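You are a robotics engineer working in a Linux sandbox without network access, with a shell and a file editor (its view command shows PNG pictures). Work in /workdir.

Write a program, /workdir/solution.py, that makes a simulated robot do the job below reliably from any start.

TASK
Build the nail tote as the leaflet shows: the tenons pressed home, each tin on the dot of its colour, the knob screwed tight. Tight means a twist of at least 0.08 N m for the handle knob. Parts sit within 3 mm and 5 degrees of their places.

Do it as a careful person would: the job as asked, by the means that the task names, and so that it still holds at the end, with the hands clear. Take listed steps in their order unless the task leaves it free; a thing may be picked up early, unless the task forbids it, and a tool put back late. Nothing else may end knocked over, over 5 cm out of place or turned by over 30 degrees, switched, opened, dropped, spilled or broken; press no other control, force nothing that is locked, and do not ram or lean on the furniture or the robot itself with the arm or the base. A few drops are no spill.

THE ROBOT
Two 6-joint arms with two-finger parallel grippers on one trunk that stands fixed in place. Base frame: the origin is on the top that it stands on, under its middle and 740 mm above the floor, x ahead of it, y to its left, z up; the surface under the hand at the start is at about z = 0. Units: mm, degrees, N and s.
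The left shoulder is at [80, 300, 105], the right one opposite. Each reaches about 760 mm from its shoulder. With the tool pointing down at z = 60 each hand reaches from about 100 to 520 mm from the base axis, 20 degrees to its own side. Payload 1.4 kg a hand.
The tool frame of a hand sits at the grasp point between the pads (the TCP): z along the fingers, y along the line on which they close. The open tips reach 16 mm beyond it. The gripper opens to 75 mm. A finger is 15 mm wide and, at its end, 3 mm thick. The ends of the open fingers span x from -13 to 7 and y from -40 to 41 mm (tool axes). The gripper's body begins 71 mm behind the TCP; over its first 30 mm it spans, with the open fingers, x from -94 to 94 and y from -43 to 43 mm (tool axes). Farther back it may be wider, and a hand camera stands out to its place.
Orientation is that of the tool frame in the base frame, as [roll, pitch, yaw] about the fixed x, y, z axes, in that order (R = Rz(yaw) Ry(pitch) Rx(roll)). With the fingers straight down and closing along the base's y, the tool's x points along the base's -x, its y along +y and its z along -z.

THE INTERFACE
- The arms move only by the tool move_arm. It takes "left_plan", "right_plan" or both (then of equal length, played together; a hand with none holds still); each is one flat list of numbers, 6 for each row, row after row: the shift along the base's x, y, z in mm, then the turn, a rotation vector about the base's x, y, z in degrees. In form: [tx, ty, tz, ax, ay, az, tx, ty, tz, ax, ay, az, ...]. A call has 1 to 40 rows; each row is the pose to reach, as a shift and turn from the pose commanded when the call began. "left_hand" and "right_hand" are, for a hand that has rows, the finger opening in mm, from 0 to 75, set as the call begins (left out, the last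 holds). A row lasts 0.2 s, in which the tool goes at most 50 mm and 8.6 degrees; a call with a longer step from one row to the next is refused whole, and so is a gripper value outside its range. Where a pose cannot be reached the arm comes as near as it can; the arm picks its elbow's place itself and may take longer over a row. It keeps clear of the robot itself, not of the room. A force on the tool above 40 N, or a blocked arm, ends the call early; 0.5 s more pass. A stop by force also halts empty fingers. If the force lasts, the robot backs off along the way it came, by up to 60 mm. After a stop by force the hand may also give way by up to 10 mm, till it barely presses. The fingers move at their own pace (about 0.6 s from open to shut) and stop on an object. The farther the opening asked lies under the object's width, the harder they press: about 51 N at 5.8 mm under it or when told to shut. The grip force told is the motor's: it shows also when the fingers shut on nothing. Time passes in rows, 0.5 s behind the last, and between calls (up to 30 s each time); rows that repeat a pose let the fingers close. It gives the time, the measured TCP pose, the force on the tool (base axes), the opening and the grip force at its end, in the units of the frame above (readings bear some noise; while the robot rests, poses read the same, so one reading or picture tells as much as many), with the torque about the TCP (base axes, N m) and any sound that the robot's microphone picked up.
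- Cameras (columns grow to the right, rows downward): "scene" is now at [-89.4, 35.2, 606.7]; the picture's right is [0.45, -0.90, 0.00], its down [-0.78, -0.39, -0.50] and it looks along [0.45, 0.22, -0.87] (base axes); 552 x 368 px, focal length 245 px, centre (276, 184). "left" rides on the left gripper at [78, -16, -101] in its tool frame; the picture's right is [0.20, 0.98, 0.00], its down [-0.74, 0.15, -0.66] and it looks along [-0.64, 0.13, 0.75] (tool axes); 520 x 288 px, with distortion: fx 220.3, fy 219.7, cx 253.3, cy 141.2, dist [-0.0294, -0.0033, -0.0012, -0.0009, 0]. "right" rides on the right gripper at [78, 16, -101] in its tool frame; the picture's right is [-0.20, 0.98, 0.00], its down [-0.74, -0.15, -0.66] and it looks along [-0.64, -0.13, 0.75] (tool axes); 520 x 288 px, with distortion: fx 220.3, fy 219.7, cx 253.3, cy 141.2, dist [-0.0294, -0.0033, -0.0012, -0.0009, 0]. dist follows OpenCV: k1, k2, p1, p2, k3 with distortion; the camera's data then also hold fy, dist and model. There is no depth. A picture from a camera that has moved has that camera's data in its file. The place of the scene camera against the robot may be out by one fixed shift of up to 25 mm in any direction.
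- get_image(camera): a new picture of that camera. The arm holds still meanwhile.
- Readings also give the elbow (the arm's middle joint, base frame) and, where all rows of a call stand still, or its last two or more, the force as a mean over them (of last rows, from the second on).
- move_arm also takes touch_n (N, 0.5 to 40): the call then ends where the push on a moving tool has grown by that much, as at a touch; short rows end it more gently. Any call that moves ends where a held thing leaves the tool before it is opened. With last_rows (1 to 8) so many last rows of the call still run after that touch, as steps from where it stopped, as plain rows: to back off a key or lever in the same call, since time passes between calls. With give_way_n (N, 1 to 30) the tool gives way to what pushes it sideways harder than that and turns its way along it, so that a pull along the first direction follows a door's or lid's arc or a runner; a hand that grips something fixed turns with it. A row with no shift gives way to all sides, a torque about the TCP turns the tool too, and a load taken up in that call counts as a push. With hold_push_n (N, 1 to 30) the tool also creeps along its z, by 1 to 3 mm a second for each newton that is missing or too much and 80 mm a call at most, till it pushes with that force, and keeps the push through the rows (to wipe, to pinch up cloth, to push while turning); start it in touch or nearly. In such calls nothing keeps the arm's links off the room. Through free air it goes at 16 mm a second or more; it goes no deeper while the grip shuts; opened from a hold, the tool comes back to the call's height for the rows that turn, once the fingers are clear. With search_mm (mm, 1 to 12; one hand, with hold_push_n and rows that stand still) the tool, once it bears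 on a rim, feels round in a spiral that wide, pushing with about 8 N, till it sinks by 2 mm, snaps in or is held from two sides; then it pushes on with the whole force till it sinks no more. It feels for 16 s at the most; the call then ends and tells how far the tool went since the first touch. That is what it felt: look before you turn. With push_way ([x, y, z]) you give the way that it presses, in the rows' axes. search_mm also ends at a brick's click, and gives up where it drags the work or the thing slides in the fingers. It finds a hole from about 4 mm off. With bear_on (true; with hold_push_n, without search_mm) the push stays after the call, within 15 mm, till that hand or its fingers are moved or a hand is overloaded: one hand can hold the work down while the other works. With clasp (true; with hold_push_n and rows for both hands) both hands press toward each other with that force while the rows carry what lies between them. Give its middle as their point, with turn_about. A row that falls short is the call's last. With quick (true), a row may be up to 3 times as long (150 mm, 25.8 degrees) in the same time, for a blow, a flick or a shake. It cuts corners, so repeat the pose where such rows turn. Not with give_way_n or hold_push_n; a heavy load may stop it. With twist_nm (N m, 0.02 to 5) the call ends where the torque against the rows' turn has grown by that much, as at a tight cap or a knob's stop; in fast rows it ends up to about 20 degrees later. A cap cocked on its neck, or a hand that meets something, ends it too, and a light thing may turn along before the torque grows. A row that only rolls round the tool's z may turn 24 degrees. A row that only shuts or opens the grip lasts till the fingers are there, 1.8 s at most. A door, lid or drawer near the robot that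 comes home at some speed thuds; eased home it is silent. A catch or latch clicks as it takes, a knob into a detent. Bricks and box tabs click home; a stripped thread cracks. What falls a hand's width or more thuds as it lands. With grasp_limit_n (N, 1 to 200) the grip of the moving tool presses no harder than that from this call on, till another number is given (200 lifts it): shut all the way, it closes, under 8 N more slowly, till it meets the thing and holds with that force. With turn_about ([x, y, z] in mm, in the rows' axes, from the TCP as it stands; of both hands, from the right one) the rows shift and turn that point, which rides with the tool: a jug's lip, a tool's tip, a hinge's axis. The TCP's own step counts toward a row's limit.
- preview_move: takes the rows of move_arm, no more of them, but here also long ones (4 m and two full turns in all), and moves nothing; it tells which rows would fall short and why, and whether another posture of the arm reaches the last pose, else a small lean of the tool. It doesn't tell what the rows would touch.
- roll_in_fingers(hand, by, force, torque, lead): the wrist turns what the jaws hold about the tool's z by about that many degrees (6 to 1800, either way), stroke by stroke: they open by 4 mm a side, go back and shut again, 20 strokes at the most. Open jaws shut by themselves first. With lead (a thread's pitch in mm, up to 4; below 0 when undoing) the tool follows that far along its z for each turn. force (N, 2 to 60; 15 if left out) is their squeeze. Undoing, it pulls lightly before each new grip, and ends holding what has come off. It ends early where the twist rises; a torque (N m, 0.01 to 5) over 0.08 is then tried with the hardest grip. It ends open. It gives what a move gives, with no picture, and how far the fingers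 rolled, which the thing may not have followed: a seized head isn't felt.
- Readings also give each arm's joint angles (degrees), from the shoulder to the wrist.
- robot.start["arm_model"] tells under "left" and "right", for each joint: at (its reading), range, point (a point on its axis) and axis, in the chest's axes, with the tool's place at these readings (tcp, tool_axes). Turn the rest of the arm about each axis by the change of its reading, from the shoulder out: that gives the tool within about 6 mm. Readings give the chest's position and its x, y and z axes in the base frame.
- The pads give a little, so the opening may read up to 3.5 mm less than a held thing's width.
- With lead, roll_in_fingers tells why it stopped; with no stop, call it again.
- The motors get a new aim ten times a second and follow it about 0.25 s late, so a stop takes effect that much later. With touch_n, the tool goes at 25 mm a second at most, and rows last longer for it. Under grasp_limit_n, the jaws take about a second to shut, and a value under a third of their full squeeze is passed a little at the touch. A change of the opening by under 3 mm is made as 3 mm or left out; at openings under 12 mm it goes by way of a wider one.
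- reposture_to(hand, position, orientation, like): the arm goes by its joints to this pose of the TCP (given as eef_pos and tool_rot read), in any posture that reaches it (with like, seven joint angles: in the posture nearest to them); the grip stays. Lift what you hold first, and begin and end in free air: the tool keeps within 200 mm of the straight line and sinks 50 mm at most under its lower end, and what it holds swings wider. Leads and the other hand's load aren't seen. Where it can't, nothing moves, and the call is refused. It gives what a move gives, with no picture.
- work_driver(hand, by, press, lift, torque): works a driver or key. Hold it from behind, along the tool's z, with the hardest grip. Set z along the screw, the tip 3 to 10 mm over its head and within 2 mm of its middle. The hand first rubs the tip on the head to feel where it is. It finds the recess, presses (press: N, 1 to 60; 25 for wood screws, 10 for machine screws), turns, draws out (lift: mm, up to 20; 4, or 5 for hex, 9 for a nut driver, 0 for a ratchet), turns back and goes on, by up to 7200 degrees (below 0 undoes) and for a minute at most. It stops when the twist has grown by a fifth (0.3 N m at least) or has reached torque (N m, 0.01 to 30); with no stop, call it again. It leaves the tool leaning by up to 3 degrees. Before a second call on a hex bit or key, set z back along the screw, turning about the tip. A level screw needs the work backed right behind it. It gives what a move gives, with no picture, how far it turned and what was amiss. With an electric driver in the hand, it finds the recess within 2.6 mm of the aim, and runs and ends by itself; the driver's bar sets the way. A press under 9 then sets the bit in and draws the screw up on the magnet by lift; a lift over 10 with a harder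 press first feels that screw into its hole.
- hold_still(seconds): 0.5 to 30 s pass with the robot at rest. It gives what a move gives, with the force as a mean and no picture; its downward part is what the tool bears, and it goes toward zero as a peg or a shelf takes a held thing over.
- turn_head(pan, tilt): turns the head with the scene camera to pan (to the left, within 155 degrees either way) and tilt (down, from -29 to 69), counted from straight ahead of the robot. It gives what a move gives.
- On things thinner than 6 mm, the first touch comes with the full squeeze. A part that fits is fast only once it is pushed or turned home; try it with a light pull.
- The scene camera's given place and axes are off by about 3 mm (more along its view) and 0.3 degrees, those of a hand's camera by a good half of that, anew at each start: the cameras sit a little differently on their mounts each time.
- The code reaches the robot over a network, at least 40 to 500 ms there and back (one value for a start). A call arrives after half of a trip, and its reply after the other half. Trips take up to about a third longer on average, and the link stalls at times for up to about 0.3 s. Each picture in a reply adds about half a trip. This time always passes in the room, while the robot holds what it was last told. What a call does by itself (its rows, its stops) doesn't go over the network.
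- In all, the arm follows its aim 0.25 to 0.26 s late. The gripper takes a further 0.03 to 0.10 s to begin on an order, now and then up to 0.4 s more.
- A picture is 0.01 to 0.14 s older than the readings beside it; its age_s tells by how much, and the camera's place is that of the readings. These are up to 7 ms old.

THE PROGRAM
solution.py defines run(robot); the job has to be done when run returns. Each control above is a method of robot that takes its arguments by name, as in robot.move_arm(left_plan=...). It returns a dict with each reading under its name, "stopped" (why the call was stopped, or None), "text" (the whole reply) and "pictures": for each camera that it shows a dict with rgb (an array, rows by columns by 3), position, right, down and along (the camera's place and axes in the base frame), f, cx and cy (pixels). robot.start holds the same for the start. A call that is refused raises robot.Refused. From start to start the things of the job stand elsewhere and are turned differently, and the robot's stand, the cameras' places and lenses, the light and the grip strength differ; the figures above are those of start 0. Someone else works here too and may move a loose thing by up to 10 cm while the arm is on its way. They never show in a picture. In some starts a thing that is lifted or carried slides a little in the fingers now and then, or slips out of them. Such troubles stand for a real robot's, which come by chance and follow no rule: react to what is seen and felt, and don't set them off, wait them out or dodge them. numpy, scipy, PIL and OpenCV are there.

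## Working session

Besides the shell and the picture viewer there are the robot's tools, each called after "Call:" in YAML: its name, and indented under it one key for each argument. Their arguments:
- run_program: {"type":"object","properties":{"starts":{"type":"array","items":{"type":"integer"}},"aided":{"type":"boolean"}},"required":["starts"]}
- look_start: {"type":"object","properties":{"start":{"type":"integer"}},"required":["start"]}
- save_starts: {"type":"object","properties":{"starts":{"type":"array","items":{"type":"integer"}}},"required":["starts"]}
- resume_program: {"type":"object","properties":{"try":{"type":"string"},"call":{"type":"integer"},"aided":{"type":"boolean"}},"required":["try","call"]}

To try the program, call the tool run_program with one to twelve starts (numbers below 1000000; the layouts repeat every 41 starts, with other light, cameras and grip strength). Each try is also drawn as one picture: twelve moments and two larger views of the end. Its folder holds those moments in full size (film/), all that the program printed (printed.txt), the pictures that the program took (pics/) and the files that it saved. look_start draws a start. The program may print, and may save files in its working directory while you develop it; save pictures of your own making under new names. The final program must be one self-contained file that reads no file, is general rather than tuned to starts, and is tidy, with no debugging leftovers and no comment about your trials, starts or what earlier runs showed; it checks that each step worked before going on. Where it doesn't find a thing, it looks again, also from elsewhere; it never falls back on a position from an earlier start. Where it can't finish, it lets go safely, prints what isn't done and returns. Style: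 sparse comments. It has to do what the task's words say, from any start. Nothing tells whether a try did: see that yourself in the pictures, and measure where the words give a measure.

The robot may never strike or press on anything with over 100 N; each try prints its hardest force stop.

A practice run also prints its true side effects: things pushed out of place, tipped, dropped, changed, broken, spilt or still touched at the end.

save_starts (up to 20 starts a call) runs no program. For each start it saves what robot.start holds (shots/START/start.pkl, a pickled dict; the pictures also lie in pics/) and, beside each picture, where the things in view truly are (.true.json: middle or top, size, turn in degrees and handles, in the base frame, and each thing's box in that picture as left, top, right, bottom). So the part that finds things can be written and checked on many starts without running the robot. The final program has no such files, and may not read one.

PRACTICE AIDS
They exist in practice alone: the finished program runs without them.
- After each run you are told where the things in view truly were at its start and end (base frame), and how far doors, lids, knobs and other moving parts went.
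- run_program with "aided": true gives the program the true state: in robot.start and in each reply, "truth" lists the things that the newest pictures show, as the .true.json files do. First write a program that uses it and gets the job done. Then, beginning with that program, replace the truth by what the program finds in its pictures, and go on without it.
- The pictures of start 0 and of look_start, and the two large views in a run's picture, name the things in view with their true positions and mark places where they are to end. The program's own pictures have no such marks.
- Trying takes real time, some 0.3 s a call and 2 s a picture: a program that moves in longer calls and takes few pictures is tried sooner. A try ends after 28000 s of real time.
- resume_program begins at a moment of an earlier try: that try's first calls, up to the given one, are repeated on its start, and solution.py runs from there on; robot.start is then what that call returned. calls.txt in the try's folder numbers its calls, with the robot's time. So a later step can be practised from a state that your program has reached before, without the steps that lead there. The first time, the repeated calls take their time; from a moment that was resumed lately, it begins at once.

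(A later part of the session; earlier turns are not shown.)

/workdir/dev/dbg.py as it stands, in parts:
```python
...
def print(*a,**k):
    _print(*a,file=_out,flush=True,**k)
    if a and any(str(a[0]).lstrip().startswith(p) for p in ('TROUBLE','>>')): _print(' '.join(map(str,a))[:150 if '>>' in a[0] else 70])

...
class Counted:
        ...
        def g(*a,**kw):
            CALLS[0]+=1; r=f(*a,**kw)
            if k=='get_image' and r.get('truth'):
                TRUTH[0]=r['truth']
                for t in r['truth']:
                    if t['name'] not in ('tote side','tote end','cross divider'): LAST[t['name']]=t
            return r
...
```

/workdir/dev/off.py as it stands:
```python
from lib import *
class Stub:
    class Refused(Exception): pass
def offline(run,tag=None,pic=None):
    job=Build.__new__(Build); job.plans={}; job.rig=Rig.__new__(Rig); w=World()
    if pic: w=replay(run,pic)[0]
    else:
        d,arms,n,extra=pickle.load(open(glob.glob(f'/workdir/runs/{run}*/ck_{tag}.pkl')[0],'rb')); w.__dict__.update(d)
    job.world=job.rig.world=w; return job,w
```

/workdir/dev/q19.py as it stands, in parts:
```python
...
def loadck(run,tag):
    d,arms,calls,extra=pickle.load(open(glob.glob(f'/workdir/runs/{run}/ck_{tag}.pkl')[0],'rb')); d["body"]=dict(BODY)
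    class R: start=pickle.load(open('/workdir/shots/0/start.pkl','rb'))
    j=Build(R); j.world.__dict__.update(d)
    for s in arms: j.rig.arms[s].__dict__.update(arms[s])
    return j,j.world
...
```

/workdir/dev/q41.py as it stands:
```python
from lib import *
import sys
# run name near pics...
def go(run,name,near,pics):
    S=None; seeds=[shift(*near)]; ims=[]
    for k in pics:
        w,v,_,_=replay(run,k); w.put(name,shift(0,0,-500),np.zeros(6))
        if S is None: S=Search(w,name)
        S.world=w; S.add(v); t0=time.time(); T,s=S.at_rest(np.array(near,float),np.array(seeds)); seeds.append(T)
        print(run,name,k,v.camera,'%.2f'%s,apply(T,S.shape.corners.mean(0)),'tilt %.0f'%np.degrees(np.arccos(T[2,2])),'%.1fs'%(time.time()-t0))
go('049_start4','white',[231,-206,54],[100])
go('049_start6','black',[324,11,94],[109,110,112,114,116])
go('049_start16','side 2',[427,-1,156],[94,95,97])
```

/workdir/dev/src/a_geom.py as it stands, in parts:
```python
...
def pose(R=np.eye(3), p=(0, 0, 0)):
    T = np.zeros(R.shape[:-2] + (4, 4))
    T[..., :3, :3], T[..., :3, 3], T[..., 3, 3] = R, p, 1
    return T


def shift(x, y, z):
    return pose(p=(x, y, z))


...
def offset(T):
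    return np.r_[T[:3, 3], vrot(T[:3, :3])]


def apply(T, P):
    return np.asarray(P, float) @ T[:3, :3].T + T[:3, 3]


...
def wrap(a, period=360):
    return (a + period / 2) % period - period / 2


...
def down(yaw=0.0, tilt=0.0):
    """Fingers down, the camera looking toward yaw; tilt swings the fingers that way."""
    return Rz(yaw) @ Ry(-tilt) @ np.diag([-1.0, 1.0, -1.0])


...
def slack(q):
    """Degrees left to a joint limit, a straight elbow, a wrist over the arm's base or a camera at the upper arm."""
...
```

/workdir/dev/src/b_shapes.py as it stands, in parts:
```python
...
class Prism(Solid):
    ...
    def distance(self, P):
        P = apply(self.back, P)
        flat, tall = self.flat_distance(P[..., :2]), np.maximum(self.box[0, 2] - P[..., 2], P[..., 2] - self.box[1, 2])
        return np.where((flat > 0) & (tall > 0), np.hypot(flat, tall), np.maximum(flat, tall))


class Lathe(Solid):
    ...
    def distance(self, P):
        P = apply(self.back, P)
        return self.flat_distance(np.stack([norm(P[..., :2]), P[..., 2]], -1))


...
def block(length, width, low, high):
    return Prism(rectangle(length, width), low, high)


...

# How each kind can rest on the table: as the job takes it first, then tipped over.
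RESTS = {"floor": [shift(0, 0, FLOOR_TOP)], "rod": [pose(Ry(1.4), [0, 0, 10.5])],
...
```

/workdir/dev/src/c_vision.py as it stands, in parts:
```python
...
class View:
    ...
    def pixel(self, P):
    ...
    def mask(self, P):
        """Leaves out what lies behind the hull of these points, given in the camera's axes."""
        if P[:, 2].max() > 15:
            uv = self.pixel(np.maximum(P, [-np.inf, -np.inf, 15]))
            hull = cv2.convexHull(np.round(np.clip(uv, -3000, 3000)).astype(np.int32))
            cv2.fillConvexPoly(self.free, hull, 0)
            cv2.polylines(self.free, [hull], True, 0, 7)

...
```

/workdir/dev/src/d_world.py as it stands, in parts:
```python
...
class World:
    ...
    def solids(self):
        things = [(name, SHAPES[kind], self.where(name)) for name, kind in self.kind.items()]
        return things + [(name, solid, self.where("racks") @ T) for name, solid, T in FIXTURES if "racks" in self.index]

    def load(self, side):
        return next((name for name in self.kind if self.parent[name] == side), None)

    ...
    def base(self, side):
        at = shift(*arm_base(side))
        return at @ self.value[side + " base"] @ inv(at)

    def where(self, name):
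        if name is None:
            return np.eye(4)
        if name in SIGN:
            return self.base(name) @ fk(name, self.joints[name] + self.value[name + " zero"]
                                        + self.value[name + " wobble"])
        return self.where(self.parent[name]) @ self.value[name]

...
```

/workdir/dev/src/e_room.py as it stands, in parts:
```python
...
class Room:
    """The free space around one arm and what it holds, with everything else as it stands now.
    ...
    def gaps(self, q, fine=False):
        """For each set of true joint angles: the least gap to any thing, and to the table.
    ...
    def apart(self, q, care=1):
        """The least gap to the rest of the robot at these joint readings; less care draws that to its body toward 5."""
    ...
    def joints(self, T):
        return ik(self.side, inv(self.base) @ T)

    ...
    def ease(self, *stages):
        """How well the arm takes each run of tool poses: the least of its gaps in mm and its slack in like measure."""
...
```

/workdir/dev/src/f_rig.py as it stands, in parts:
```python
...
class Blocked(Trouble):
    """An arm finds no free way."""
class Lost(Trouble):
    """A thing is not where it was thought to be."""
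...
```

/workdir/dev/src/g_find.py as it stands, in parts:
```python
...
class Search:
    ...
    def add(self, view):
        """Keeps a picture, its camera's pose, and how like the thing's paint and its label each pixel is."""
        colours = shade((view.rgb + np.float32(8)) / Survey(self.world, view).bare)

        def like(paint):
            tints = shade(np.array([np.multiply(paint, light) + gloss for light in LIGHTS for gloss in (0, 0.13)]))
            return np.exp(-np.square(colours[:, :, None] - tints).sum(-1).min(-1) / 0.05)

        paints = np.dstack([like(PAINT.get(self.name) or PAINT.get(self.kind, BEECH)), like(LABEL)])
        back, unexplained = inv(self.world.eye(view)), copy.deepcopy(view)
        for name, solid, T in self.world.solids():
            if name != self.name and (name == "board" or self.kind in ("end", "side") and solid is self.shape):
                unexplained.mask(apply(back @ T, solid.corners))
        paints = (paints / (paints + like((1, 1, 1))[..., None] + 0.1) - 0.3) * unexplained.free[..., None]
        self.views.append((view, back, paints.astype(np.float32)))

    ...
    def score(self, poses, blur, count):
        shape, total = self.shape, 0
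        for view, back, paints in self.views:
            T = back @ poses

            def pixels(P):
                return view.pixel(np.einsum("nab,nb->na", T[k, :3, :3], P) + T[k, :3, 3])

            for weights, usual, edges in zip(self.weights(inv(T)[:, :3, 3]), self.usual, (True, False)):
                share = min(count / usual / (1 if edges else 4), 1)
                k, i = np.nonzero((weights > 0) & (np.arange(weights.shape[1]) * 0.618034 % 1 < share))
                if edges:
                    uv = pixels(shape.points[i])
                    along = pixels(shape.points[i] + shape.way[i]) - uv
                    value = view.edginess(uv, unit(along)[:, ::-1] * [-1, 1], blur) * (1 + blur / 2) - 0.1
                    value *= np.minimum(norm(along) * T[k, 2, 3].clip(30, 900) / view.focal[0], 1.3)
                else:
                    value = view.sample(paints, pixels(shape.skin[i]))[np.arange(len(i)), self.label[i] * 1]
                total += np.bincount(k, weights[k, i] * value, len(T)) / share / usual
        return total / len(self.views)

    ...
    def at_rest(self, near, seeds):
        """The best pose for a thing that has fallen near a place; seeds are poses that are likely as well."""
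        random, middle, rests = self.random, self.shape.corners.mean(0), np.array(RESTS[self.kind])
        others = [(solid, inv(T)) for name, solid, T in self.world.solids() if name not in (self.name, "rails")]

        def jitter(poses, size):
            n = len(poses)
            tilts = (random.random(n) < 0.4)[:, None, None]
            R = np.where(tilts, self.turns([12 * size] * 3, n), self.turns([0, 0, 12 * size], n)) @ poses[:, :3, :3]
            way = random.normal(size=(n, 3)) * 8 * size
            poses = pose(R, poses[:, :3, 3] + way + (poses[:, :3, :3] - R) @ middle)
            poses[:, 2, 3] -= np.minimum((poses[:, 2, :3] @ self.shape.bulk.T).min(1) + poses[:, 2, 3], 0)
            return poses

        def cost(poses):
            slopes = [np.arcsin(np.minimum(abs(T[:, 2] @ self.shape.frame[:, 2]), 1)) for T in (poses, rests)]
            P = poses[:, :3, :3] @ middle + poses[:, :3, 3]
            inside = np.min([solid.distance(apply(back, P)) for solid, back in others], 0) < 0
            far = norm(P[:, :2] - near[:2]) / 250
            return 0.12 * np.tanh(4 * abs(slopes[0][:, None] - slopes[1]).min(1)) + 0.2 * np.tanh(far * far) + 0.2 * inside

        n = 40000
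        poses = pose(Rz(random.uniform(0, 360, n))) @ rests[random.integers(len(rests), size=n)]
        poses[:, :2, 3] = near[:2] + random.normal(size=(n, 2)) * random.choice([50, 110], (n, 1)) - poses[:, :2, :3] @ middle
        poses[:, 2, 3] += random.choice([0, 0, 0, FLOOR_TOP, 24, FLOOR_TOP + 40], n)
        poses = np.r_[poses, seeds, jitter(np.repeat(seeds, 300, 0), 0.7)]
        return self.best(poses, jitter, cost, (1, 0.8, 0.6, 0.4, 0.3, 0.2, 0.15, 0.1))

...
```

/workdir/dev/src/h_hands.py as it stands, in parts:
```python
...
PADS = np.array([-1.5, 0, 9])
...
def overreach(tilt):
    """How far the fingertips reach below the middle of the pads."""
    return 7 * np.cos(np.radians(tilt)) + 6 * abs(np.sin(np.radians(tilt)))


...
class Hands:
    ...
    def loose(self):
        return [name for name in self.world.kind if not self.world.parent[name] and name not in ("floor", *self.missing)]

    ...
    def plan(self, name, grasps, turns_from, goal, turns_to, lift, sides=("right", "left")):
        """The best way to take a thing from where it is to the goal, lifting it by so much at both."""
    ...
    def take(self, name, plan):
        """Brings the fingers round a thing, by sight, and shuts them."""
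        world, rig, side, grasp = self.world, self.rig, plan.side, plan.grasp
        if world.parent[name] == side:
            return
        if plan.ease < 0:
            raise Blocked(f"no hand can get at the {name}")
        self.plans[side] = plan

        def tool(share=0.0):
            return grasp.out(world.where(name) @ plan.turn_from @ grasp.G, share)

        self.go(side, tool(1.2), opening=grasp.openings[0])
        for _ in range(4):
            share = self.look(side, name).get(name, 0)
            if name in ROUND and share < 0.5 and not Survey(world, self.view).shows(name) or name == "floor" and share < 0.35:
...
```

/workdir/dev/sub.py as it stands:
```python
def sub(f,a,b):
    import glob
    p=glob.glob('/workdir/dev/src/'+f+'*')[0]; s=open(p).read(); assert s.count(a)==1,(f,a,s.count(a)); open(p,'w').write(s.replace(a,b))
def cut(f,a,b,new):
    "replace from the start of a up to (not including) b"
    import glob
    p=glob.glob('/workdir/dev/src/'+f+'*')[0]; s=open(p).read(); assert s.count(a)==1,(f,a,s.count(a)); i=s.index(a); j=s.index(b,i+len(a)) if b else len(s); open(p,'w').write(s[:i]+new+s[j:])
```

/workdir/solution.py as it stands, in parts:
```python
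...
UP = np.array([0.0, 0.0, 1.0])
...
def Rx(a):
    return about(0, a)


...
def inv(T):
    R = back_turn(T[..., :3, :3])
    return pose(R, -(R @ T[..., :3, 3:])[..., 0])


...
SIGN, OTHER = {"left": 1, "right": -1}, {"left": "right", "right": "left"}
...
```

```bash
cd /workdir/dev; cat > _e.py <<'EOF'
from sub import *
sub('b_','''# How each kind can rest''','''OWN_FEET = [(block(68, 218, 0, 20), shift(59.5, y, 0)) for y in (-300, 300)] + [(block(90, 90, 0, 60), shift(-4, 0, 0))]

# How each kind can rest''')
sub('g_','''        for name, solid, T in self.world.solids():
            if name != self.name and (name == "board" or self.kind in ("end", "side") and solid is self.shape):
                unexplained.mask(apply(back @ T, solid.corners))
''','''        twins = [(solid, T) for name, solid, T in self.world.solids()
                 if name == "board" or name != self.name and self.kind in ("end", "side") and solid is self.shape]
        for solid, T in twins + OWN_FEET:
            unexplained.mask(apply(back @ T, solid.corners))
''')
sub('g_','''        shape, total = self.shape, 0
        for view, back, paints in self.views:
            T = back @ poses
''','''        shape, total, seen = self.shape, 0.075, 0.5
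        for view, back, paints in self.views:
            T = back @ poses
            middles = view.pixel(T[:, :3, :3] @ shape.corners.mean(0) + T[:, :3, 3])
            seen += np.maximum(((middles > 0) & (middles < [view.width, view.height])).all(1), 0.3)
''')
sub('g_','return total / len(self.views)','return total / seen')
sub('g_','''            inside = np.min([solid.distance(apply(back, P)) for solid, back in others], 0) < 0''','''            inside = np.min([solid.distance(apply(back, P)) for solid, back in others], 0) < 0''')
sub('g_','''        others = [(solid, inv(T)) for name, solid, T in self.world.solids() if name not in (self.name, "rails")]
''','''        others = [(solid, T) for name, solid, T in self.world.solids() if name not in (self.name, "rails")]
        others = [(solid, inv(T)) for solid, T in others + OWN_FEET]
''')
sub('h_','''        if plan.ease < 0:
            raise Blocked(f"no hand can get at the {name}")
''','''        if plan.ease < 0:
            raise Lost(name) if name in self.loose() else Blocked(f"no hand can get at the {name}")
''')
EOF
python3 _e.py && python3 q41.py; python3 q26.py '04*'; python3 - <<'EOF'
import json,glob
for n in range(30):
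    f=glob.glob(f'/workdir/shots/{n}/pics/*scene*.true.json')
    T=json.load(open(f[0]))
    T=T if isinstance(T,list) else T.get('things',T)
    print(n,[ (t['centre'][:2]) for t in T if t['name']=='handle knob'],end='; ')
EOF
```

```text
049_start4 white 100 scene 0.69 [ 241.48 -208.92   19.81] tilt 90 2.9s
049_start6 black 109 scene 0.57 [386.45 -63.33  29.  ] tilt 0 2.9s
049_start6 black 110 left 0.40 [386.37 -63.9   29.  ] tilt 0 5.6s
049_start6 black 112 left 0.28 [386.49 -63.53  29.  ] tilt 0 8.4s
049_start6 black 114 left 0.18 [386.27 -63.54  29.  ] tilt 0 12.0s
049_start6 black 116 left 0.16 [  32.54 -324.38   91.59] tilt 2 14.6s
049_start16 side 2 94 scene 0.69 [457.6   19.35  11.94] tilt 90 2.5s
049_start16 side 2 95 left 0.76 [452.87  17.77  16.6 ] tilt 93 4.5s
049_start16 side 2 97 right 0.71 [451.07  18.42  17.92] tilt 93 6.6s
042_start11 blue s 0.53 e11 t0/0 3s | l 0.54 e19 t0/0 5s | l 0.44 e17 t0/0 8s
042_start12 orange s 0.50 e13 t0/0 3s | l 0.57 e16 t0/0 5s | l 0.34 e17 t0/0 8s | r 0.40 e17 t0/0 11s
046_start20 red s 0.46 e11 t0/0 3s | l 0.59 e11 t0/0 6s | l 0.61 e10 t0/0 9s | r 0.59 e10 t0/0 11s
046_start4 end 2 s 0.48 e11 t90/90 3s | l 0.50 e9 t90/90 5s | l 0.44 e9 t90/90 8s | r 0.44 e9 t90/90 11s
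047_start16 floor s 0.90 e13 t0/0 4s | l 0.88 e12 t0/0 8s | l 0.77 e12 t0/0 11s | r 0.65 e13 t0/0 16s
047_start16 floor s 0.91 e12 t0/0 4s | l 0.88 e13 t0/0 8s | l 0.77 e13 t0/0 12s | r 0.76 e13 t0/0 17s
047_start25 end 1 s 0.47 e13 t90/90 3s | l 0.47 e10 t90/90 6s | l 0.45 e10 t90/90 9s | r 0.47 e10 t90/90 12s
0 [[209.0, -220.0]]; 1 [[123.0, 161.0]]; 2 [[206.0, 34.0]]; 3 [[134.0, 156.0]]; 4 [[233.0, -95.0]]; 5 [[396.0, -200.0]]; 6 [[398.0, -127.0]]; 7 [[186.0, -11.0]]; 8 [[343.0, -214.0]]; 9 [[412.0, 13.0]]; 10 [[108.0, 155.0]]; 11 [[207.0, -66.0]]; 12 [[221.0, -144.0]]; 13 [[129.0, -113.0]]; 14 [[315.0, -185.0]]; 15 [[11.0, 190.0]]; 16 [[140.0, -162.0]]; 17 [[397.0, -198.0]]; 18 [[305.0, 58.0]]; 19 [[118.0, 99.0]]; 20 [[215.0, -217.0]]; 21 [[139.0, -25.0]]; 22 [[272.0, -206.0]]; 23 [[350.0, -41.0]]; 24 [[140.0, -130.0]]; 25 [[38.0, 172.0]]; 26 [[241.0, -107.0]]; 27 [[409.0, -53.0]]; 28 [[79.0, -80.0]]; 29 [[184.0, -54.0]]; 
```

```bash
cd /workdir/dev; cat q32.py dry.py; cat src/j_handle.py
```

```text
from q19 import *
import lib,time
for run in ('049_start15','049_start25'):
    j,w=loadck(run,'knob'); print(run,w.where('knob')[:3,3],w.value['left zero'],offset(w.base('left')))
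    t0=time.time(); out=[]
    for side in SIGN:
        for g in all_grasps('knob'):
            p=j.plan('knob',[g],TURNS,w.where('knob'),TURNS[:1],(65,65),(side,)) if 0 else None
            room=Room(w,side,g.openings[0],('knob',OTHER[side]),False); T=w.where('knob')@TURNS@g.G
            st=np.array([T,g.out(T,.5),g.out(T),raised(T,65)]); e=room.ease(*st); k=e.argmax(); Q=room.joints(st[:,k]); 
            out.append((round(e[k],1),side[0],'tilt %4.0f'%(np.degrees(np.arccos(-g.G[2,2]))*np.sign(-g.G[2,0])),g.openings[0],round(g.cost,1),'yaw',k*15,'apart',room.apart(Q-room.zero).round(),Q[0].round()))
    for o in sorted(out,key=lambda o:-o[0])[:8]: print(*o)
    print(time.time()-t0)
"""ideal robot, no vision: checks the flow and the planning"""
import q8,lib,sys,traceback
from q8 import *
from scipy.spatial.transform import Rotation as Rot
LOG=[]
lib.print=lambda *a,**k: LOG.append(' '.join(map(str,a))); lib.NPIC=[0]; lib.traceback=traceback; lib.gather=lib.report=lambda *a: None
class Ideal:
    class Refused(Exception): pass
    def __init__(s,job,start):
        s.job=job; s.start=start; s.d=dict(start,stopped=None,text=''); s.cmd={k:job.rig.arms[k].pose for k in SIGN}; s.q={k:job.rig.arms[k].q for k in SIGN}; s.rows=0
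    def move_arm(s,**kw):
        d=dict(s.d,text='snap' if sys._getframe(2).f_code.co_name=='press' else '',stopped='the torque grew' if 'twist_nm' in kw else None)
        for n in SIGN:
            if n+'_plan' in kw:
                rows=np.array(kw[n+'_plan']).reshape(-1,6); assert len(rows)<=40; arm=s.job.rig.arms[n]
                st=np.diff(np.r_[np.zeros((1,6)),rows][:,:3],axis=0); assert norm(st).max()<=50
                for r in rows:
                    T=pose(rotv(r[3:])@s.cmd[n][:3,:3],s.cmd[n][:3,3]+r[:3]); a=ik(n,T)-arm.bias; b=arm.band(s.q[n])/arm.friction; s.q[n]=np.clip(s.q[n],a-b,a+b)
                s.cmd[n]=T; T=fk(n,s.q[n]); d['clock']+=.2*len(rows)+.7
                d[n+'_eef_pos']=list(T[:3,3]); d[n+'_tool_rot']=list(Rot.from_matrix(T[:3,:3]).as_euler('xyz',degrees=True))
                if n+'_hand' in kw: d[n+'_gripper_width']=kw[n+'_hand'] or s.job.plans[n].grasp.width-1; d[n+'_grip_force']=0 if kw[n+'_hand'] else 50
        s.d=d; return d
    def reposture_to(s,hand,**k): s.cmd[hand]=fk(hand,s.q[hand]); return dict(s.d,stopped=None,text='')
    def preview_move(s,**k): LOG.append('preview'); return dict(text='')
    def turn_head(s,**k): return s.d
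def dry(n):
    j,w=layout(n,False); j.rig.robot=Ideal(j,j.rig.robot.start); j.view=None
    j.look=lambda cam,*loose: {k:1 for k in w.kind}
    return j,w
class S:
    def __init__(s,*a): pass
    def shows(s,n): return True
    def hidden(s,n): return False
lib.Survey=S
Build.knob_gap=lambda s: 8
if __name__=='__main__':
  for n in map(int,sys.argv[1:]):
    j,w=dry(n); LOG.clear(); t0=time.time()
    try:
        j.park('left'); j.park('right')
        for tag,step in list(j.steps())[1:]:
            LOG.append('== '+tag); j.attempt(step)
        j.park('left'); j.park('right')
    except Exception as e: print('   FAIL',tag,repr(e),[(t.name,t.lineno) for t in traceback.extract_tb(e.__traceback__)][-5:])
    print(n,'t=%.0f cpu %.0f'%(j.rig.reply['clock'],time.time()-t0),'picks',sum('pick' in l for l in LOG),'previews',LOG.count('preview'),*[l[:200] for l in LOG if 'TROUBLE' in l],flush=True)
# ---------------------------------------------------------------- the handle

ROD_TIP, STUD_TIP, ROD_HALFWAY, ROD_HOME = 103.0, 113.0, -84.0, 1.0
ROLL_FROM, ROLL_TO = -15, 105


class Handle(Job):
    knob_started = False

    def rod_at(self, plan, tip, roll=0.0):
        """The tool pose that holds the rod level with the end of its shaft at this point of the tote."""
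        return self.tool_for("rod", pose(Rx(roll), tip) @ shift(-ROD_TIP, 0, 0) @ plan.turn_to)

    def rod_tip(self):
        return apply(self.in_tote("rod"), [ROD_TIP, 0, 0])

    def feed_rod(self, plan, x, pace=8):
        self.rig.line(plan.side, self.rod_at(plan, [x, 0, ROD_Z]), pace)
        self.world.doubt("floor", [2, 0.7, 0, 0, 0, 0.3])
        self.world.unsettle("rod", 0.7)
        self.look_both(plan.side)
        return self.rod_tip()[0]

    def wriggle_rod(self, plan, face):
        """Leans the rod's end lightly on the rim of the hole, and circles and rolls it until it slips in."""
        rig, side, aim = self.rig, plan.side, np.array([face + 4, 0, ROD_Z])
        tip, push = apply(self.world.value["rod"], [ROD_TIP, 0, 0]), 1.5 * self.world.where("floor")[:3, 0]
        rig.settle(side, self.rod_at(plan, aim - [7, 0, 0]), 0.8, tip, (1, 0.25, 1, 0.4, 0.4, 0.4), 3)
        log = [self.rod_tip() - [face, 0, ROD_Z]]  #D
        shares = (0.25, 0.5, 0.75, 1)
        rig.guide(side, [self.rod_at(plan, aim - [7 * (1 - t), 0, 0]) for t in shares], np.outer(shares, push), tip)
        for turns in np.arange(1, 31).reshape(3, 10) / 10:
            log.append(self.rod_tip() - [face, 0, ROD_Z])  #D
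            if self.rod_tip()[0] > face + 5.5:
                break
            poses = [self.rod_at(plan, aim + Rx(360 * t)[1] * 1.7 * t, 9 * np.sin(2 * np.pi * t)) for t in turns]
            rig.guide(side, poses, [push] * 10, tip)
        print("  wriggle", *log, self.rod_tip() - [face, 0, ROD_Z])  #D

    def thread_rod(self, plan, face, stop):
        """Feeds the held rod through the hole that opens at x = face, until its middle is at stop."""
        side = plan.side
        self.feed_rod(plan, self.rod_tip()[0])
        self.feed_rod(plan, face - 20)
        self.watch(OTHER[side], apply(self.world.where("floor"), [[face - k, 0, ROD_Z] for k in (15, 30, 60)]),
                   30 * SIGN[side], 40, 170, [self.rod_at(plan, [face + 16, 0, ROD_Z])])
        self.look_both(side)
        for attempt in range(9):
            for depth in (-14, -4)[attempt % 3 > 0:]:
                self.feed_rod(plan, face + depth)
            self.wriggle_rod(plan, face)
            if self.rod_tip()[0] > face + 3.5 and self.feed_rod(plan, face + 13, 4) > face + 8:
                break
        else:
            raise Trouble("the rod does not go through its hole")
        ends = [self.rod_at(plan, [x, 0, ROD_Z]) for x in np.linspace(face + 16, stop + ROD_TIP, 3)]
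        self.watch(OTHER[side], apply(self.world.where("floor"), [[stop + STUD_TIP, 0, ROD_Z]]), 30 * SIGN[side], 40, 170, ends)
        for spare in (5, 7, 9):
            self.feed_rod(plan, stop + ROD_TIP, 10)
            print("  rod", offset(self.in_tote("rod")))  #D
            if self.in_tote("rod")[0, 3] > stop - spare:
                return
        raise Trouble("the rod sticks in its hole")

    def plan_rod(self, places, x, lift):
        goal = self.world.where("floor") @ shift(x, 0, ROD_Z)
        return self.plan("rod", rod_grasps(*places), LEANS, goal, LEANS, (lift, 0), ("left",))

    def in_line(self, name):
        """Whether this is the rod or the knob, and at the handle's line."""
        x, y, z = self.rod_tip() if name == "rod" else self.in_tote(name)[:3, 3]
        return name in ("rod", "knob") and abs(x) < END_X + 45 and np.hypot(y, z - ROD_Z) < 15

    def start_rod(self):
        """Feeds the rod through the first end, as far as the hand can follow it."""
        world = self.world

        def planner():
            return self.plan_rod([(-36, 180), (-25, 180)], ROD_HALFWAY, 40)

        if not self.in_line("rod"):
            self.make_handy("rod", planner, 2)
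        plan = planner()
        if not self.in_line("rod"):
            self.pick("rod", plan, 40)
            self.go(plan.side, self.rod_at(plan, [-END_X - 36, 0, ROD_Z]))
        self.thread_rod(plan, -END_X - 6, ROD_HALFWAY)
        self.leave_rod()

    def leave_rod(self):
        x = self.in_tote("rod")[0, 3]
        if x < -15:
            self.world.put("rod", pose(Ry(2), [x, 0, ROD_Z]), [2, 1, 1, 0, 2.5, 2], "floor")
        else:
            self.world.put("rod", shift(ROD_HOME, 0, ROD_Z - 0.4), [1.5, 0.3, 0.2, 0, 0.1, 0.1], "floor")
        self.release("left")

    def fit_rod(self):
        if not self.in_line("rod") or self.world.load("left") and self.plans["left"].grasp.G[0, 3] < 0:
            self.start_rod()
        plan = self.plan_rod([(30, 0), (30, 180), (15, 0)], ROD_HOME, 0)
        self.take("rod", plan)
        self.thread_rod(plan, END_X - 6, ROD_HOME + 2)
        self.leave_rod()

    def knob_face(self):
        """The middle of the knob's flat face, in the right tool's frame."""
        held = self.world.load("right") == "knob"
        return (self.world.value["knob"] if held else inv(self.plans["right"].grasp.G))[:3, 3]

    def knob_at(self, gap, roll):
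        """The right tool's pose with the knob's flat face this far from the rod's shoulder."""
        middle = pose(Ry(-90) @ Rz(roll + 180), [self.rod_tip()[0] + gap, 0, ROD_Z - 0.3])
        return self.world.where("floor") @ middle @ shift(*-self.knob_face())

    def knob_gap(self):
        return self.in_tote("knob")[0, 3] - self.rod_tip()[0]

    def plan_knob(self):
        here = self.world.where("knob")
        return self.plan("knob", round_grasps("knob", (0,)), TURNS, here, TURNS, (60, 60), ("right",))

    def hold_rod(self):
        """The left hand keeps the rod from turning."""
        world = self.world
        grasps = rod_grasps((-62, 0), (-48, 180))
        self.take("rod", self.plan("rod", grasps, LEANS[2:5], world.where("rod"), STILL, (0, 0), ("left",)))

    def fit_knob(self):
        if self.world.parent["knob"] != "floor":
            self.start_knob()
        self.tighten_knob()

    def start_knob(self):
        """Sets the knob on the stud and turns it until a light pull no longer parts the two."""
        world, rig = self.world, self.rig
        if not self.in_line("knob"):
            self.make_handy("knob", self.plan_knob)
            self.pick("knob", self.plan_knob(), 60)
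            self.look("right")
            self.go("right", self.knob_at(40, ROLL_TO))
            for roll in (ROLL_TO, 45, ROLL_FROM):
                rig.line("right", self.knob_at(40, roll), 35)
                self.look("right")
        rig.line("right", self.knob_at(20, ROLL_FROM), 10)
        if not world.load("left"):
            self.watch("left", apply(world.where("floor"), [[x, 0, ROD_Z] for x in (112, 124)]), -75, 40, 150)
            self.look_both("left")
        self.knob_started = True
        self.hold_rod()
        axis = world.where("floor")[:3, 0]
        rig.press("left", 3 * axis)
        self.look("left")
        hold = world.where("left")
        for attempt in range(6):
            self.turn_knob_on(min(1.5 * attempt, 5), -(4 + attempt % 2) * axis)
            seated, gap = world.where("right"), self.knob_gap()
            rig.line("left", shift(*-9 * axis) @ hold, 3)
            a = self.knob_gap()  #D
            rig.line("right", shift(*9 * axis) @ seated, 3)
            caught = self.knob_gap() < gap + 6
            print("  knob", round(gap, 1), round(a, 1), round(self.knob_gap(), 1), rig.miss("left", hold)[:3], rig.miss("right", seated)[:3])  #D
            rig.line("right", seated if caught else self.knob_at(30, ROLL_FROM), 30)
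            rig.line("left", hold, 3)
            if caught:
                return world.put("knob", pose(Ry(90), [END_X + 10, 0, ROD_Z]), [0.3, 0.3, 2, 0, 0, 0], "floor")
            rig.press("left", 3 * axis)
        raise Trouble("the knob does not catch its thread")

    def turn_knob_on(self, radius, push):
        """One stroke with the knob pushed onto the stud, circling by radius to find it."""
        rig = self.rig
        for gap in (20, 13):
            rig.line("right", self.knob_at(gap, ROLL_FROM), 6)
            self.look("right")
            face = self.knob_face()
            rig.settle("right", self.knob_at(gap, ROLL_FROM), 0.7, face, (1, 0.25, 1, 0.4, 0.05, 0.4), 4)
        rig.guide("right", [self.knob_at(gap, ROLL_FROM) for gap in (12, 11, 10, 9, 8)], np.outer((0, 0, 0.5, 1, 1), push), face)
        for t in np.linspace(0, 1, 31)[1:].reshape(3, 10):
            circling = circle(radius, n=10) * np.sin(np.pi * np.minimum(1.5 * t, 1))[:, None]
            rolls = ROLL_FROM + (ROLL_TO - ROLL_FROM) * t
            rig.guide("right", [self.knob_at(8, roll) @ shift(*xy, 0) for roll, xy in zip(rolls, circling)], [push] * 10, face)

    def stroke(self, roll, opening, **options):
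        rig, arm = self.rig, self.rig.arms["right"]
        start = heading((inv(self.knob_at(0, 0)) @ self.world.where("right"))[:, 0])
        path = [rig.reading_for("right", self.knob_at(0, start + (roll - start) * t)) for t in rig.easing(15)]
        return rig.send("right", [arm.aim] * 3 + arm.lead(path), opening, **options)

    def tighten_knob(self):
        """Screws the knob on, stroke by stroke, until it has held against the twist three times running."""
        world, rig, arm = self.world, self.rig, self.rig.arms["right"]
        axis, tight = world.where("floor")[:3, 0], 0
        self.hold_rod()
        if norm(rig.miss("right", self.knob_at(0, 0), self.knob_face())[:3]) > 20:
            self.go("right", self.knob_at(40, ROLL_FROM), opening=44)
            self.look("right")
            rig.line("right", self.knob_at(0, ROLL_FROM), 8)
        for k in range(40):
            self.stroke(ROLL_FROM, 44)
            if k % 3 == 0:
                world.unsettle("floor", 0.7)
                self.look_both("right")
            rig.settle("right", self.knob_at(0, ROLL_FROM), 1.5, self.knob_face(), (1, 0.5, 1, 0.4, 0.05, 0.4), 2)
            stopped = self.stroke(ROLL_TO, 0, twist_nm=0.2)["stopped"]
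            if arm.opening < 20:
                raise Dropped("knob")
            twist = (arm.torque - rig.arms["left"].torque) @ axis / 2
            print("  stroke", k, round(twist, 2), bool(stopped), arm.opening)  #D
            tight = tight + 1 if stopped or twist > 0.13 else 0
            if tight == 3:
                break
        else:
            raise Trouble("the knob does not get tight")
        self.leave_knob()
        self.leave_rod()

    def leave_knob(self):
        self.rig.relax("right")
        self.rig.grip("right", 44)
        self.rig.line("right", self.world.where("right") @ shift(0, 0, -40), 14)
```

```bash
cd /workdir/dev; cat q19.py | head -30; python3 q32.py; cat lib.py | head -60; cat q8.py
```

```text
from lib import *
import sys
def loadck(run,tag):
    d,arms,calls,extra=pickle.load(open(glob.glob(f'/workdir/runs/{run}/ck_{tag}.pkl')[0],'rb')); d["body"]=dict(BODY)
    class R: start=pickle.load(open('/workdir/shots/0/start.pkl','rb'))
    j=Build(R); j.world.__dict__.update(d)
    for s in arms: j.rig.arms[s].__dict__.update(arms[s])
    return j,j.world
def sends(run):
    f=open(f'/workdir/runs/{run}/fric.pkl','rb'); out=[]
    while True:
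        try: out.append(pickle.load(f))
        except EOFError: return out
049_start15 [  9.28 185.66  -0.  ] [ 0.35  0.16 -0.56 -0.81  1.96  2.18] [-5.38 -5.95 -1.23 -0.06 -0.68 -0.12]
6.4 l tilt    0 38 1.9 yaw 180 apart [ 8.  8.  8. 11.] [128. -25. 148.  57.  89. -45.]
5.7 l tilt  -10 38 2.5 yaw 180 apart [ 7.  8.  9. 11.] [135. -15. 145.  58.  96. -37.]
5.5 l tilt  -15 50 1.0 yaw 195 apart [ 6.  9. 11. 14.] [134.  -9. 142.  60.  97. -30.]
5.0 l tilt  -20 38 2.3 yaw 195 apart [ 5.  7. 10. 14.] [136.  -4. 140.  61.  99. -27.]
5.0 l tilt  -20 38 3.2 yaw 180 apart [ 5.  7. 10. 12.] [140.  -5. 141.  61. 100. -31.]
4.9 l tilt    0 38 1.0 yaw 180 apart [5. 5. 5. 9.] [127. -26. 149.  57.  89. -46.]
4.8 l tilt    0 38 1.9 yaw 180 apart [5. 5. 5. 9.] [129. -27. 149.  57.  89. -50.]
4.4 l tilt  -10 38 2.5 yaw 180 apart [4. 5. 6. 9.] [138. -17. 146.  58.  96. -42.]
0.5352795124053955
049_start25 [ 32.29 163.4   -0.  ] [-0.39 -0.05 -0.83 -4.91 -2.55 -1.  ] [-27.15  -6.98  -1.96   0.13  -0.45   0.15]
0.2 r tilt   50 38 4.3 yaw 105 apart [-6. -5. -1. 12.] [ 90.  20. 120.  -9.  78.  -9.]
-0.1 l tilt  -20 38 2.3 yaw 315 apart [-26. -24. -17.  17.] [ 70.   1. 136.  62.  81.  24.]
-0.1 l tilt   15 38 2.9 yaw 270 apart [-50. -49. -41. -12.] [ 89. -37. 152.  49.  91.   7.]
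-0.1 r tilt    0 38 1.9 yaw 195 apart [ -0.  -4. -17. -44.] [ 99.  48.  61.  71.  89. -96.]
-0.2 r tilt   42 38 3.8 yaw 105 apart [-7. -1.  5. 19.] [ 91.  23. 110.   6.  80. -10.]
-0.2 r tilt   42 38 4.7 yaw 75 apart [-7. -6. -5.  5.] [ 97.  23. 108.   9. 104.  18.]
-0.2 r tilt   30 38 3.0 yaw 75 apart [ -4.  -0.  -3. -18.] [95. 30. 94. 27. 95. 11.]
-0.3 r tilt   30 50 2.0 yaw 15 apart [ -7.  -3. -12. -43.] [100.  47.  63.  67. 119.  84.]
0.5020349025726318
import glob,os,pickle,json,time
_d=os.path.dirname(os.path.abspath(__file__))
exec(compile(''.join(open(f).read() for f in sorted(glob.glob(_d+'/src/*.py'))),'all.py','exec'))
np.set_printoptions(precision=2,suppress=True,linewidth=200)
def loadpic(f):
    d=json.load(open(f.replace('.png','.json'))); d['rgb']=cv2.imread(f)[...,::-1].copy(); return View(f.split('_')[-1][:-4],d)
def overlay(w,v,names,k=2,mask=True):
    im=cv2.resize(v.rgb,None,fx=k,fy=k,interpolation=cv2.INTER_CUBIC)
    if mask:
        for c in cv2.findContours(cv2.resize(v.free,None,fx=k,fy=k,interpolation=0),cv2.RETR_LIST,cv2.CHAIN_APPROX_NONE)[0]: cv2.polylines(im,[c],True,(255,0,255))
    for o in w.outlines(v,names).values():
        for u in v.pixel(o.points): cv2.circle(im,(int((u[0]+.5)*k),int((u[1]+.5)*k)),1 if k>2 else 0,(0,255,255),-1)
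    return im if v.camera=='scene' else im[::-1,::-1]
def save(ims,cols=2,out='/tmp/a.png'):
    w=max(i.shape[1] for i in ims); h=max(i.shape[0] for i in ims); M=np.zeros((h*((len(ims)+cols-1)//cols),w*cols,3),np.uint8)
    for k,i in enumerate(ims): M[h*(k//cols):h*(k//cols)+i.shape[0],w*(k%cols):w*(k%cols)+i.shape[1]]=i
    cv2.imwrite(out,M[...,::-1])
def readpose(d,side):
    r,p,y=d[side+'_tool_rot']; return pose(Rz(y)@Ry(p)@Rx(r),d[side+'_eef_pos'])
def from_truth(w,truth,sig=.5):
    cnt={}
    for t in truth:
        n=t['name']; c=np.array(t['centre']); s=[sig,sig,.1,.1,.1,sig]
        def num(k): cnt[k]=cnt.get(k,0)+1; return '%s %d'%(k,cnt[k])
        if n=='tote floor': w.put('floor',pose(Rz(t['yaw']),c+[0,0,7]),s,kind='floor')
        elif n=='long divider': w.put('long',pose(Rz(t['yaw']),c-[0,0,20]),s,kind='long')
        elif n=='tote side': w.put(num('side'),pose(Rz(t['yaw']),c-[0,0,20]),s,kind='side')
        elif n=='cross divider': w.put(num('cross'),pose(Rz(t['yaw']+90),c-[0,0,14]),s,kind='cross')
        elif n=='tote end': w.put(num('end'),pose(Rz(t['yaw']+90),c-[0,0,71]),s,kind='end')
        elif n=='handle rod': w.put('rod',pose(Rz(-90),c),[1,1,1,.1,.5,.5],kind='rod')
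        elif n.endswith('tin'): w.put(n.split()[0],pose(p=c-[0,0,29]),s,kind='tin')
        elif n=='handle knob': w.put('knob',pose(p=c-[0,0,11]),s,kind='knob')

def replay(run,k):
    d,vd,png,names,a=pickle.load(open(glob.glob(f'/workdir/runs/{run}{"" if os.path.isdir("/workdir/runs/"+run) else "*"}/s%03d.pkl'%k)[0],'rb'))
    w=World(); w.__dict__.update(d); im=cv2.imdecode(png,-1); T=vd['read']
    v=View(vd['camera'],dict(rgb=im[...,:3],right=T[:3,0],down=T[:3,1],along=T[:3,2],position=T[:3,3],f=vd['focal'][0],fy=vd['focal'][1],cx=vd['centre'][0]+.5,cy=vd['centre'][1]+.5,dist=vd['lens']))
    v.free=np.ascontiguousarray(im[...,3]); return w,v,names,a
from off import *
import sys
class R: pass
def layout(n,built=True):
    r=R(); r.start=pickle.load(open(f'../shots/{n}/start.pkl','rb')); j=Build(r); w=j.world
    for s in SIGN: j.rig.view(s,r.start['pictures'][s],False)
    tr={t['name']:t for f in glob.glob(f'../shots/{n}/pics/*.true.json') for t in json.load(open(f))['things']}
    s=[1]*6
    for k,t in tr.items():
        c=np.array(t['centre'])
        if k=='tote floor': w.put('floor',pose(Rz(t['yaw']),c+[0,0,7]),s,kind='floor')
        elif k=='long divider':
            w.put('racks',shift(c[0],c[1],0),s)
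            for m,T in RACKED.items(): w.put(m,T,s,'racks',m.split()[0])
        elif k.endswith('nail tin'): w.put(k.split()[0],pose(p=c-[0,0,29]),s,kind='tin')
        elif k=='handle knob': w.put('knob',pose(p=c-[0,0,11]),s,kind='knob')
    for k in DOTS:
        if k not in w.kind: w.put(k,shift(250,-200,0),s,kind='tin')
    if built:
        place=j.work_place()
        for k in j.in_the_way(place): w.value[k]=next(j.free_spots(k,place,0))[0]
        w.value['floor']=place
    return j,w
def show(p): return '%s%4.1f/%2.0f'%(p.side and p.side[0],p.ease,np.degrees(np.arccos(-p.grasp.G[2,2])) if p.grasp else 0)
if __name__=='__main__':
  for n in map(int,sys.argv[1:]):
    j,w=layout(n); out='%2d K%s F%s'%(n,w.value['racks'][:2,3],w.value['floor'][:2,3]); t0=time.time()
    for k in SEATS:
        p=j.plan_panel(k); out+=' '+show(p) if p.ease<7 else ''; w.put(k,SEATS[k],[1]*6,'floor')
    out+=' |'
    for k in DOTS:
        out+=' '+k[:3]+' '+show(j.plan_tin(k)); w.put(k,shift(*DOTS[k],0),[1]*6,'floor')
    p=j.plan("rod", rod_grasps((-36, 180), (-25, 180)), LEANS, w.where("floor") @ shift(ROD_HALFWAY, 0, ROD_Z), LEANS, (40, 0), ("left",))
    print(out,'| rod',show(p),'knob',show(j.plan_knob()),'%.0fs'%(time.time()-t0))
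```

```bash
cd /workdir/dev; ls ../shots/25/pics; python3 - <<'EOF'
import cv2,numpy as np
a=cv2.imread('/workdir/shots/25/pics/000_scene.png'); b=cv2.imread('/workdir/shots/15/pics/000_scene.png')
cv2.imwrite('/tmp/a.png',cv2.resize(np.hstack([a,b]),None,fx=1.4,fy=1.4,interpolation=cv2.INTER_CUBIC))
import json,glob
# all round things near the mounts
for n in range(30):
    T=json.load(open(glob.glob(f'/workdir/shots/{n}/pics/*scene*.true.json')[0]))
    T=T if isinstance(T,list) else T.get('things',T)
    L=[(t['name'][:6],t['centre'][:2]) for t in T if ('tin' in t['name'] or 'knob' in t['name']) and t['centre'][0]<110]
    if L: print(n,L)
EOF
```

```text
000_left.json
000_left.png
000_left.true.json
000_right.json
000_right.png
000_right.true.json
000_scene.json
000_scene.png
000_scene.true.json
0 [('red na', [83.0, 18.0]), ('yellow', [91.0, 168.0]), ('black ', [86.0, -154.0])]
1 [('black ', [89.0, 41.0])]
2 [('red na', [87.0, 1.0])]
5 [('orange', [72.0, -110.0])]
6 [('white ', [37.0, 127.0])]
7 [('orange', [64.0, 97.0])]
10 [('blue n', [92.0, -52.0]), ('white ', [65.0, 86.0]), ('handle', [108.0, 155.0])]
14 [('red na', [75.0, 108.0])]
15 [('white ', [74.0, 66.0]), ('handle', [11.0, 190.0])]
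17 [('yellow', [84.0, -62.0]), ('white ', [101.0, -181.0])]
19 [('yellow', [12.0, -95.0])]
20 [('black ', [55.0, 111.0]), ('orange', [4.0, -119.0])]
23 [('yellow', [89.0, 155.0])]
25 [('handle', [38.0, 172.0])]
27 [('black ', [76.0, 107.0])]
28 [('handle', [79.0, -80.0])]
29 [('blue n', [93.0, -71.0]), ('black ', [87.0, -158.0]), ('orange', [84.0, 78.0])]
```

View /tmp/a.png

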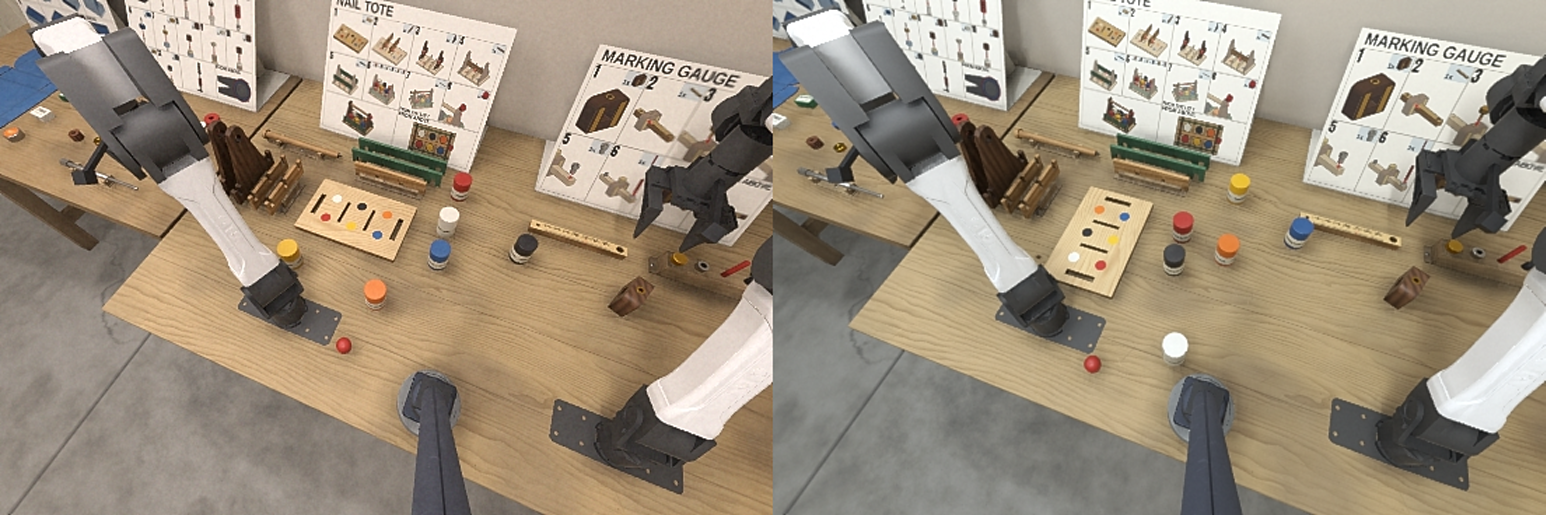

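```bash
cd /workdir/dev; cat > q42.py <<'EOF'
from q19 import *
rng=np.random.default_rng(0)
for run in ('049_start25',):
    j,w=loadck(run,'knob'); K=w.where('knob')
    print(offset(w.base('right')),w.value['right zero'])
    for side in SIGN:
      for op in (36,):
        room=Room(w,side,op,('knob',OTHER[side]),False); out=[]
        for it in range(12):
            n=600
            yaw=rng.uniform(0,360,n); tilt=rng.uniform(-50,75,n); roll=rng.uniform(-14,14,n)*0; aside=rng.uniform(-4,4,n)
            T=[]
            for a,b,c,d in zip(yaw,tilt,roll,aside):
                R=down(a,b)@Rx(c); T.append(pose(R,K[:3,3]+UP*(overreach(b)+3)-R@(PADS+[d,0,0])))
            T=np.array(T); Q=room.joints(T); e=room.ease(T); ap=room.apart(Q-room.zero); g,h=room.gaps(Q,True)
            out+=[(e[k],yaw[k],tilt[k],aside[k],ap[k],g[k],slack(Q[k]),Q[k].round()) for k in range(n)]
        print(side,op)
        seen=[]
        for o in sorted(out,key=lambda o:-o[0]):
            if all(abs(wrap(o[1]-s[1]))>15 or abs(o[2]-s[2])>12 for s in seen):
                seen.append(o); print('  e %.1f yaw %.0f tilt %.0f aside %.1f apart %.0f gap %.0f slack %.0f'%o[:7],o[7])
                if len(seen)>5: break
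EOF
python3 q42.py
```

```text
[ 4.42 -9.42 -2.15  0.13 -1.21 -0.11] [-0.28  0.59  0.2   2.19 -0.06 -0.12]
left 36
  e 0.2 yaw 273 tilt -43 aside 1.7 apart -6 gap 0 slack 11 [ 88.  28. 118.  76.  89.   1.]
  e -0.0 yaw 291 tilt 25 aside -2.5 apart -19 gap -6 slack 1 [ 97. -51. 158.  50. 101.  25.]
  e -0.0 yaw 228 tilt 33 aside 2.3 apart -30 gap -11 slack 1 [ 65. -47. 158.  55.  59. -63.]
  e -0.1 yaw 138 tilt -20 aside -2.0 apart -31 gap -11 slack 1 [138. -39. 159.  61. 109. -84.]
  e -0.1 yaw 48 tilt -4 aside 2.5 apart -35 gap -13 slack 1 [ 65. -42. 156.  64.  86. 113.]
  e -0.1 yaw 224 tilt 48 aside -0.2 apart -29 gap -10 slack 1 [  39.  -35.  159.   64.   42. -101.]
right 36
  e 5.8 yaw 212 tilt 1 aside 3.9 apart 7 gap 6 slack 4 [  98.   45.   66.   70.   88. -114.]
  e 5.7 yaw 59 tilt 32 aside -0.5 apart 6 gap 6 slack 27 [ 98.  31.  91.  32. 108.  35.]
  e 3.8 yaw 76 tilt 31 aside -3.6 apart 2 gap 4 slack 29 [96. 29. 95. 26. 99. 17.]
  e 3.3 yaw 43 tilt 34 aside 2.2 apart 1 gap 3 slack 25 [100.  34.  85.  40. 117.  51.]
  e 2.2 yaw 196 tilt -3 aside -0.6 apart -1 gap 2 slack 15 [ 99.  47.  62.  70.  91. -96.]
  e 1.4 yaw 28 tilt 30 aside -0.3 apart -3 gap 1 slack 19 [ 99.  41.  73.  56. 117.  69.]
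```

```bash
cd /workdir/dev; sed -i 's/raised(T,65)/raised(T,int(sys.argv[1]))/' q32.py; python3 q32.py 15 | tail -10; python3 q32.py 30 | tail -10
```

```text
049_start25 [ 32.29 163.4   -0.  ] [-0.39 -0.05 -0.83 -4.91 -2.55 -1.  ] [-27.15  -6.98  -1.96   0.13  -0.45   0.15]
0.2 r tilt   50 38 4.3 yaw 105 apart [-6. -5. -1. -6.] [ 90.  20. 120.  -9.  78.  -9.]
-0.1 l tilt   15 38 2.9 yaw 270 apart [-50. -49. -41. -48.] [ 89. -37. 152.  49.  91.   7.]
-0.1 r tilt    0 38 1.9 yaw 195 apart [ -0.  -4. -17.  -4.] [ 99.  48.  61.  71.  89. -96.]
-0.2 r tilt   42 38 3.8 yaw 105 apart [-7. -1.  5. -6.] [ 91.  23. 110.   6.  80. -10.]
-0.2 r tilt   42 38 4.7 yaw 75 apart [-7. -6. -5. -5.] [ 97.  23. 108.   9. 104.  18.]
-0.2 r tilt   30 38 3.0 yaw 75 apart [-4. -0. -3. -3.] [95. 30. 94. 27. 95. 11.]
-0.3 r tilt   30 50 2.0 yaw 15 apart [ -7.  -3. -12.  -5.] [100.  47.  63.  67. 119.  84.]
-0.3 r tilt   30 38 3.0 yaw 90 apart [-7. -2. -1. -4.] [94. 29. 94. 27. 91.  4.]
0.422107458114624
049_start25 [ 32.29 163.4   -0.  ] [-0.39 -0.05 -0.83 -4.91 -2.55 -1.  ] [-27.15  -6.98  -1.96   0.13  -0.45   0.15]
0.2 r tilt   50 38 4.3 yaw 105 apart [-6. -5. -1. -5.] [ 90.  20. 120.  -9.  78.  -9.]
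-0.1 l tilt   15 38 2.9 yaw 270 apart [-50. -49. -41. -40.] [ 89. -37. 152.  49.  91.   7.]
-0.1 r tilt    0 38 1.9 yaw 195 apart [ -0.  -4. -17. -17.] [ 99.  48.  61.  71.  89. -96.]
-0.2 r tilt   42 38 3.8 yaw 105 apart [-7. -1.  5. -6.] [ 91.  23. 110.   6.  80. -10.]
-0.2 r tilt   42 38 4.7 yaw 75 apart [-7. -6. -5. -2.] [ 97.  23. 108.   9. 104.  18.]
-0.2 r tilt   30 38 3.0 yaw 75 apart [ -4.  -0.  -3. -10.] [95. 30. 94. 27. 95. 11.]
-0.3 r tilt   30 50 2.0 yaw 15 apart [ -7.  -3. -12. -18.] [100.  47.  63.  67. 119.  84.]
-0.3 r tilt   30 38 3.0 yaw 90 apart [-7. -2. -1. -8.] [94. 29. 94. 27. 91.  4.]
0.4201500415802002
```

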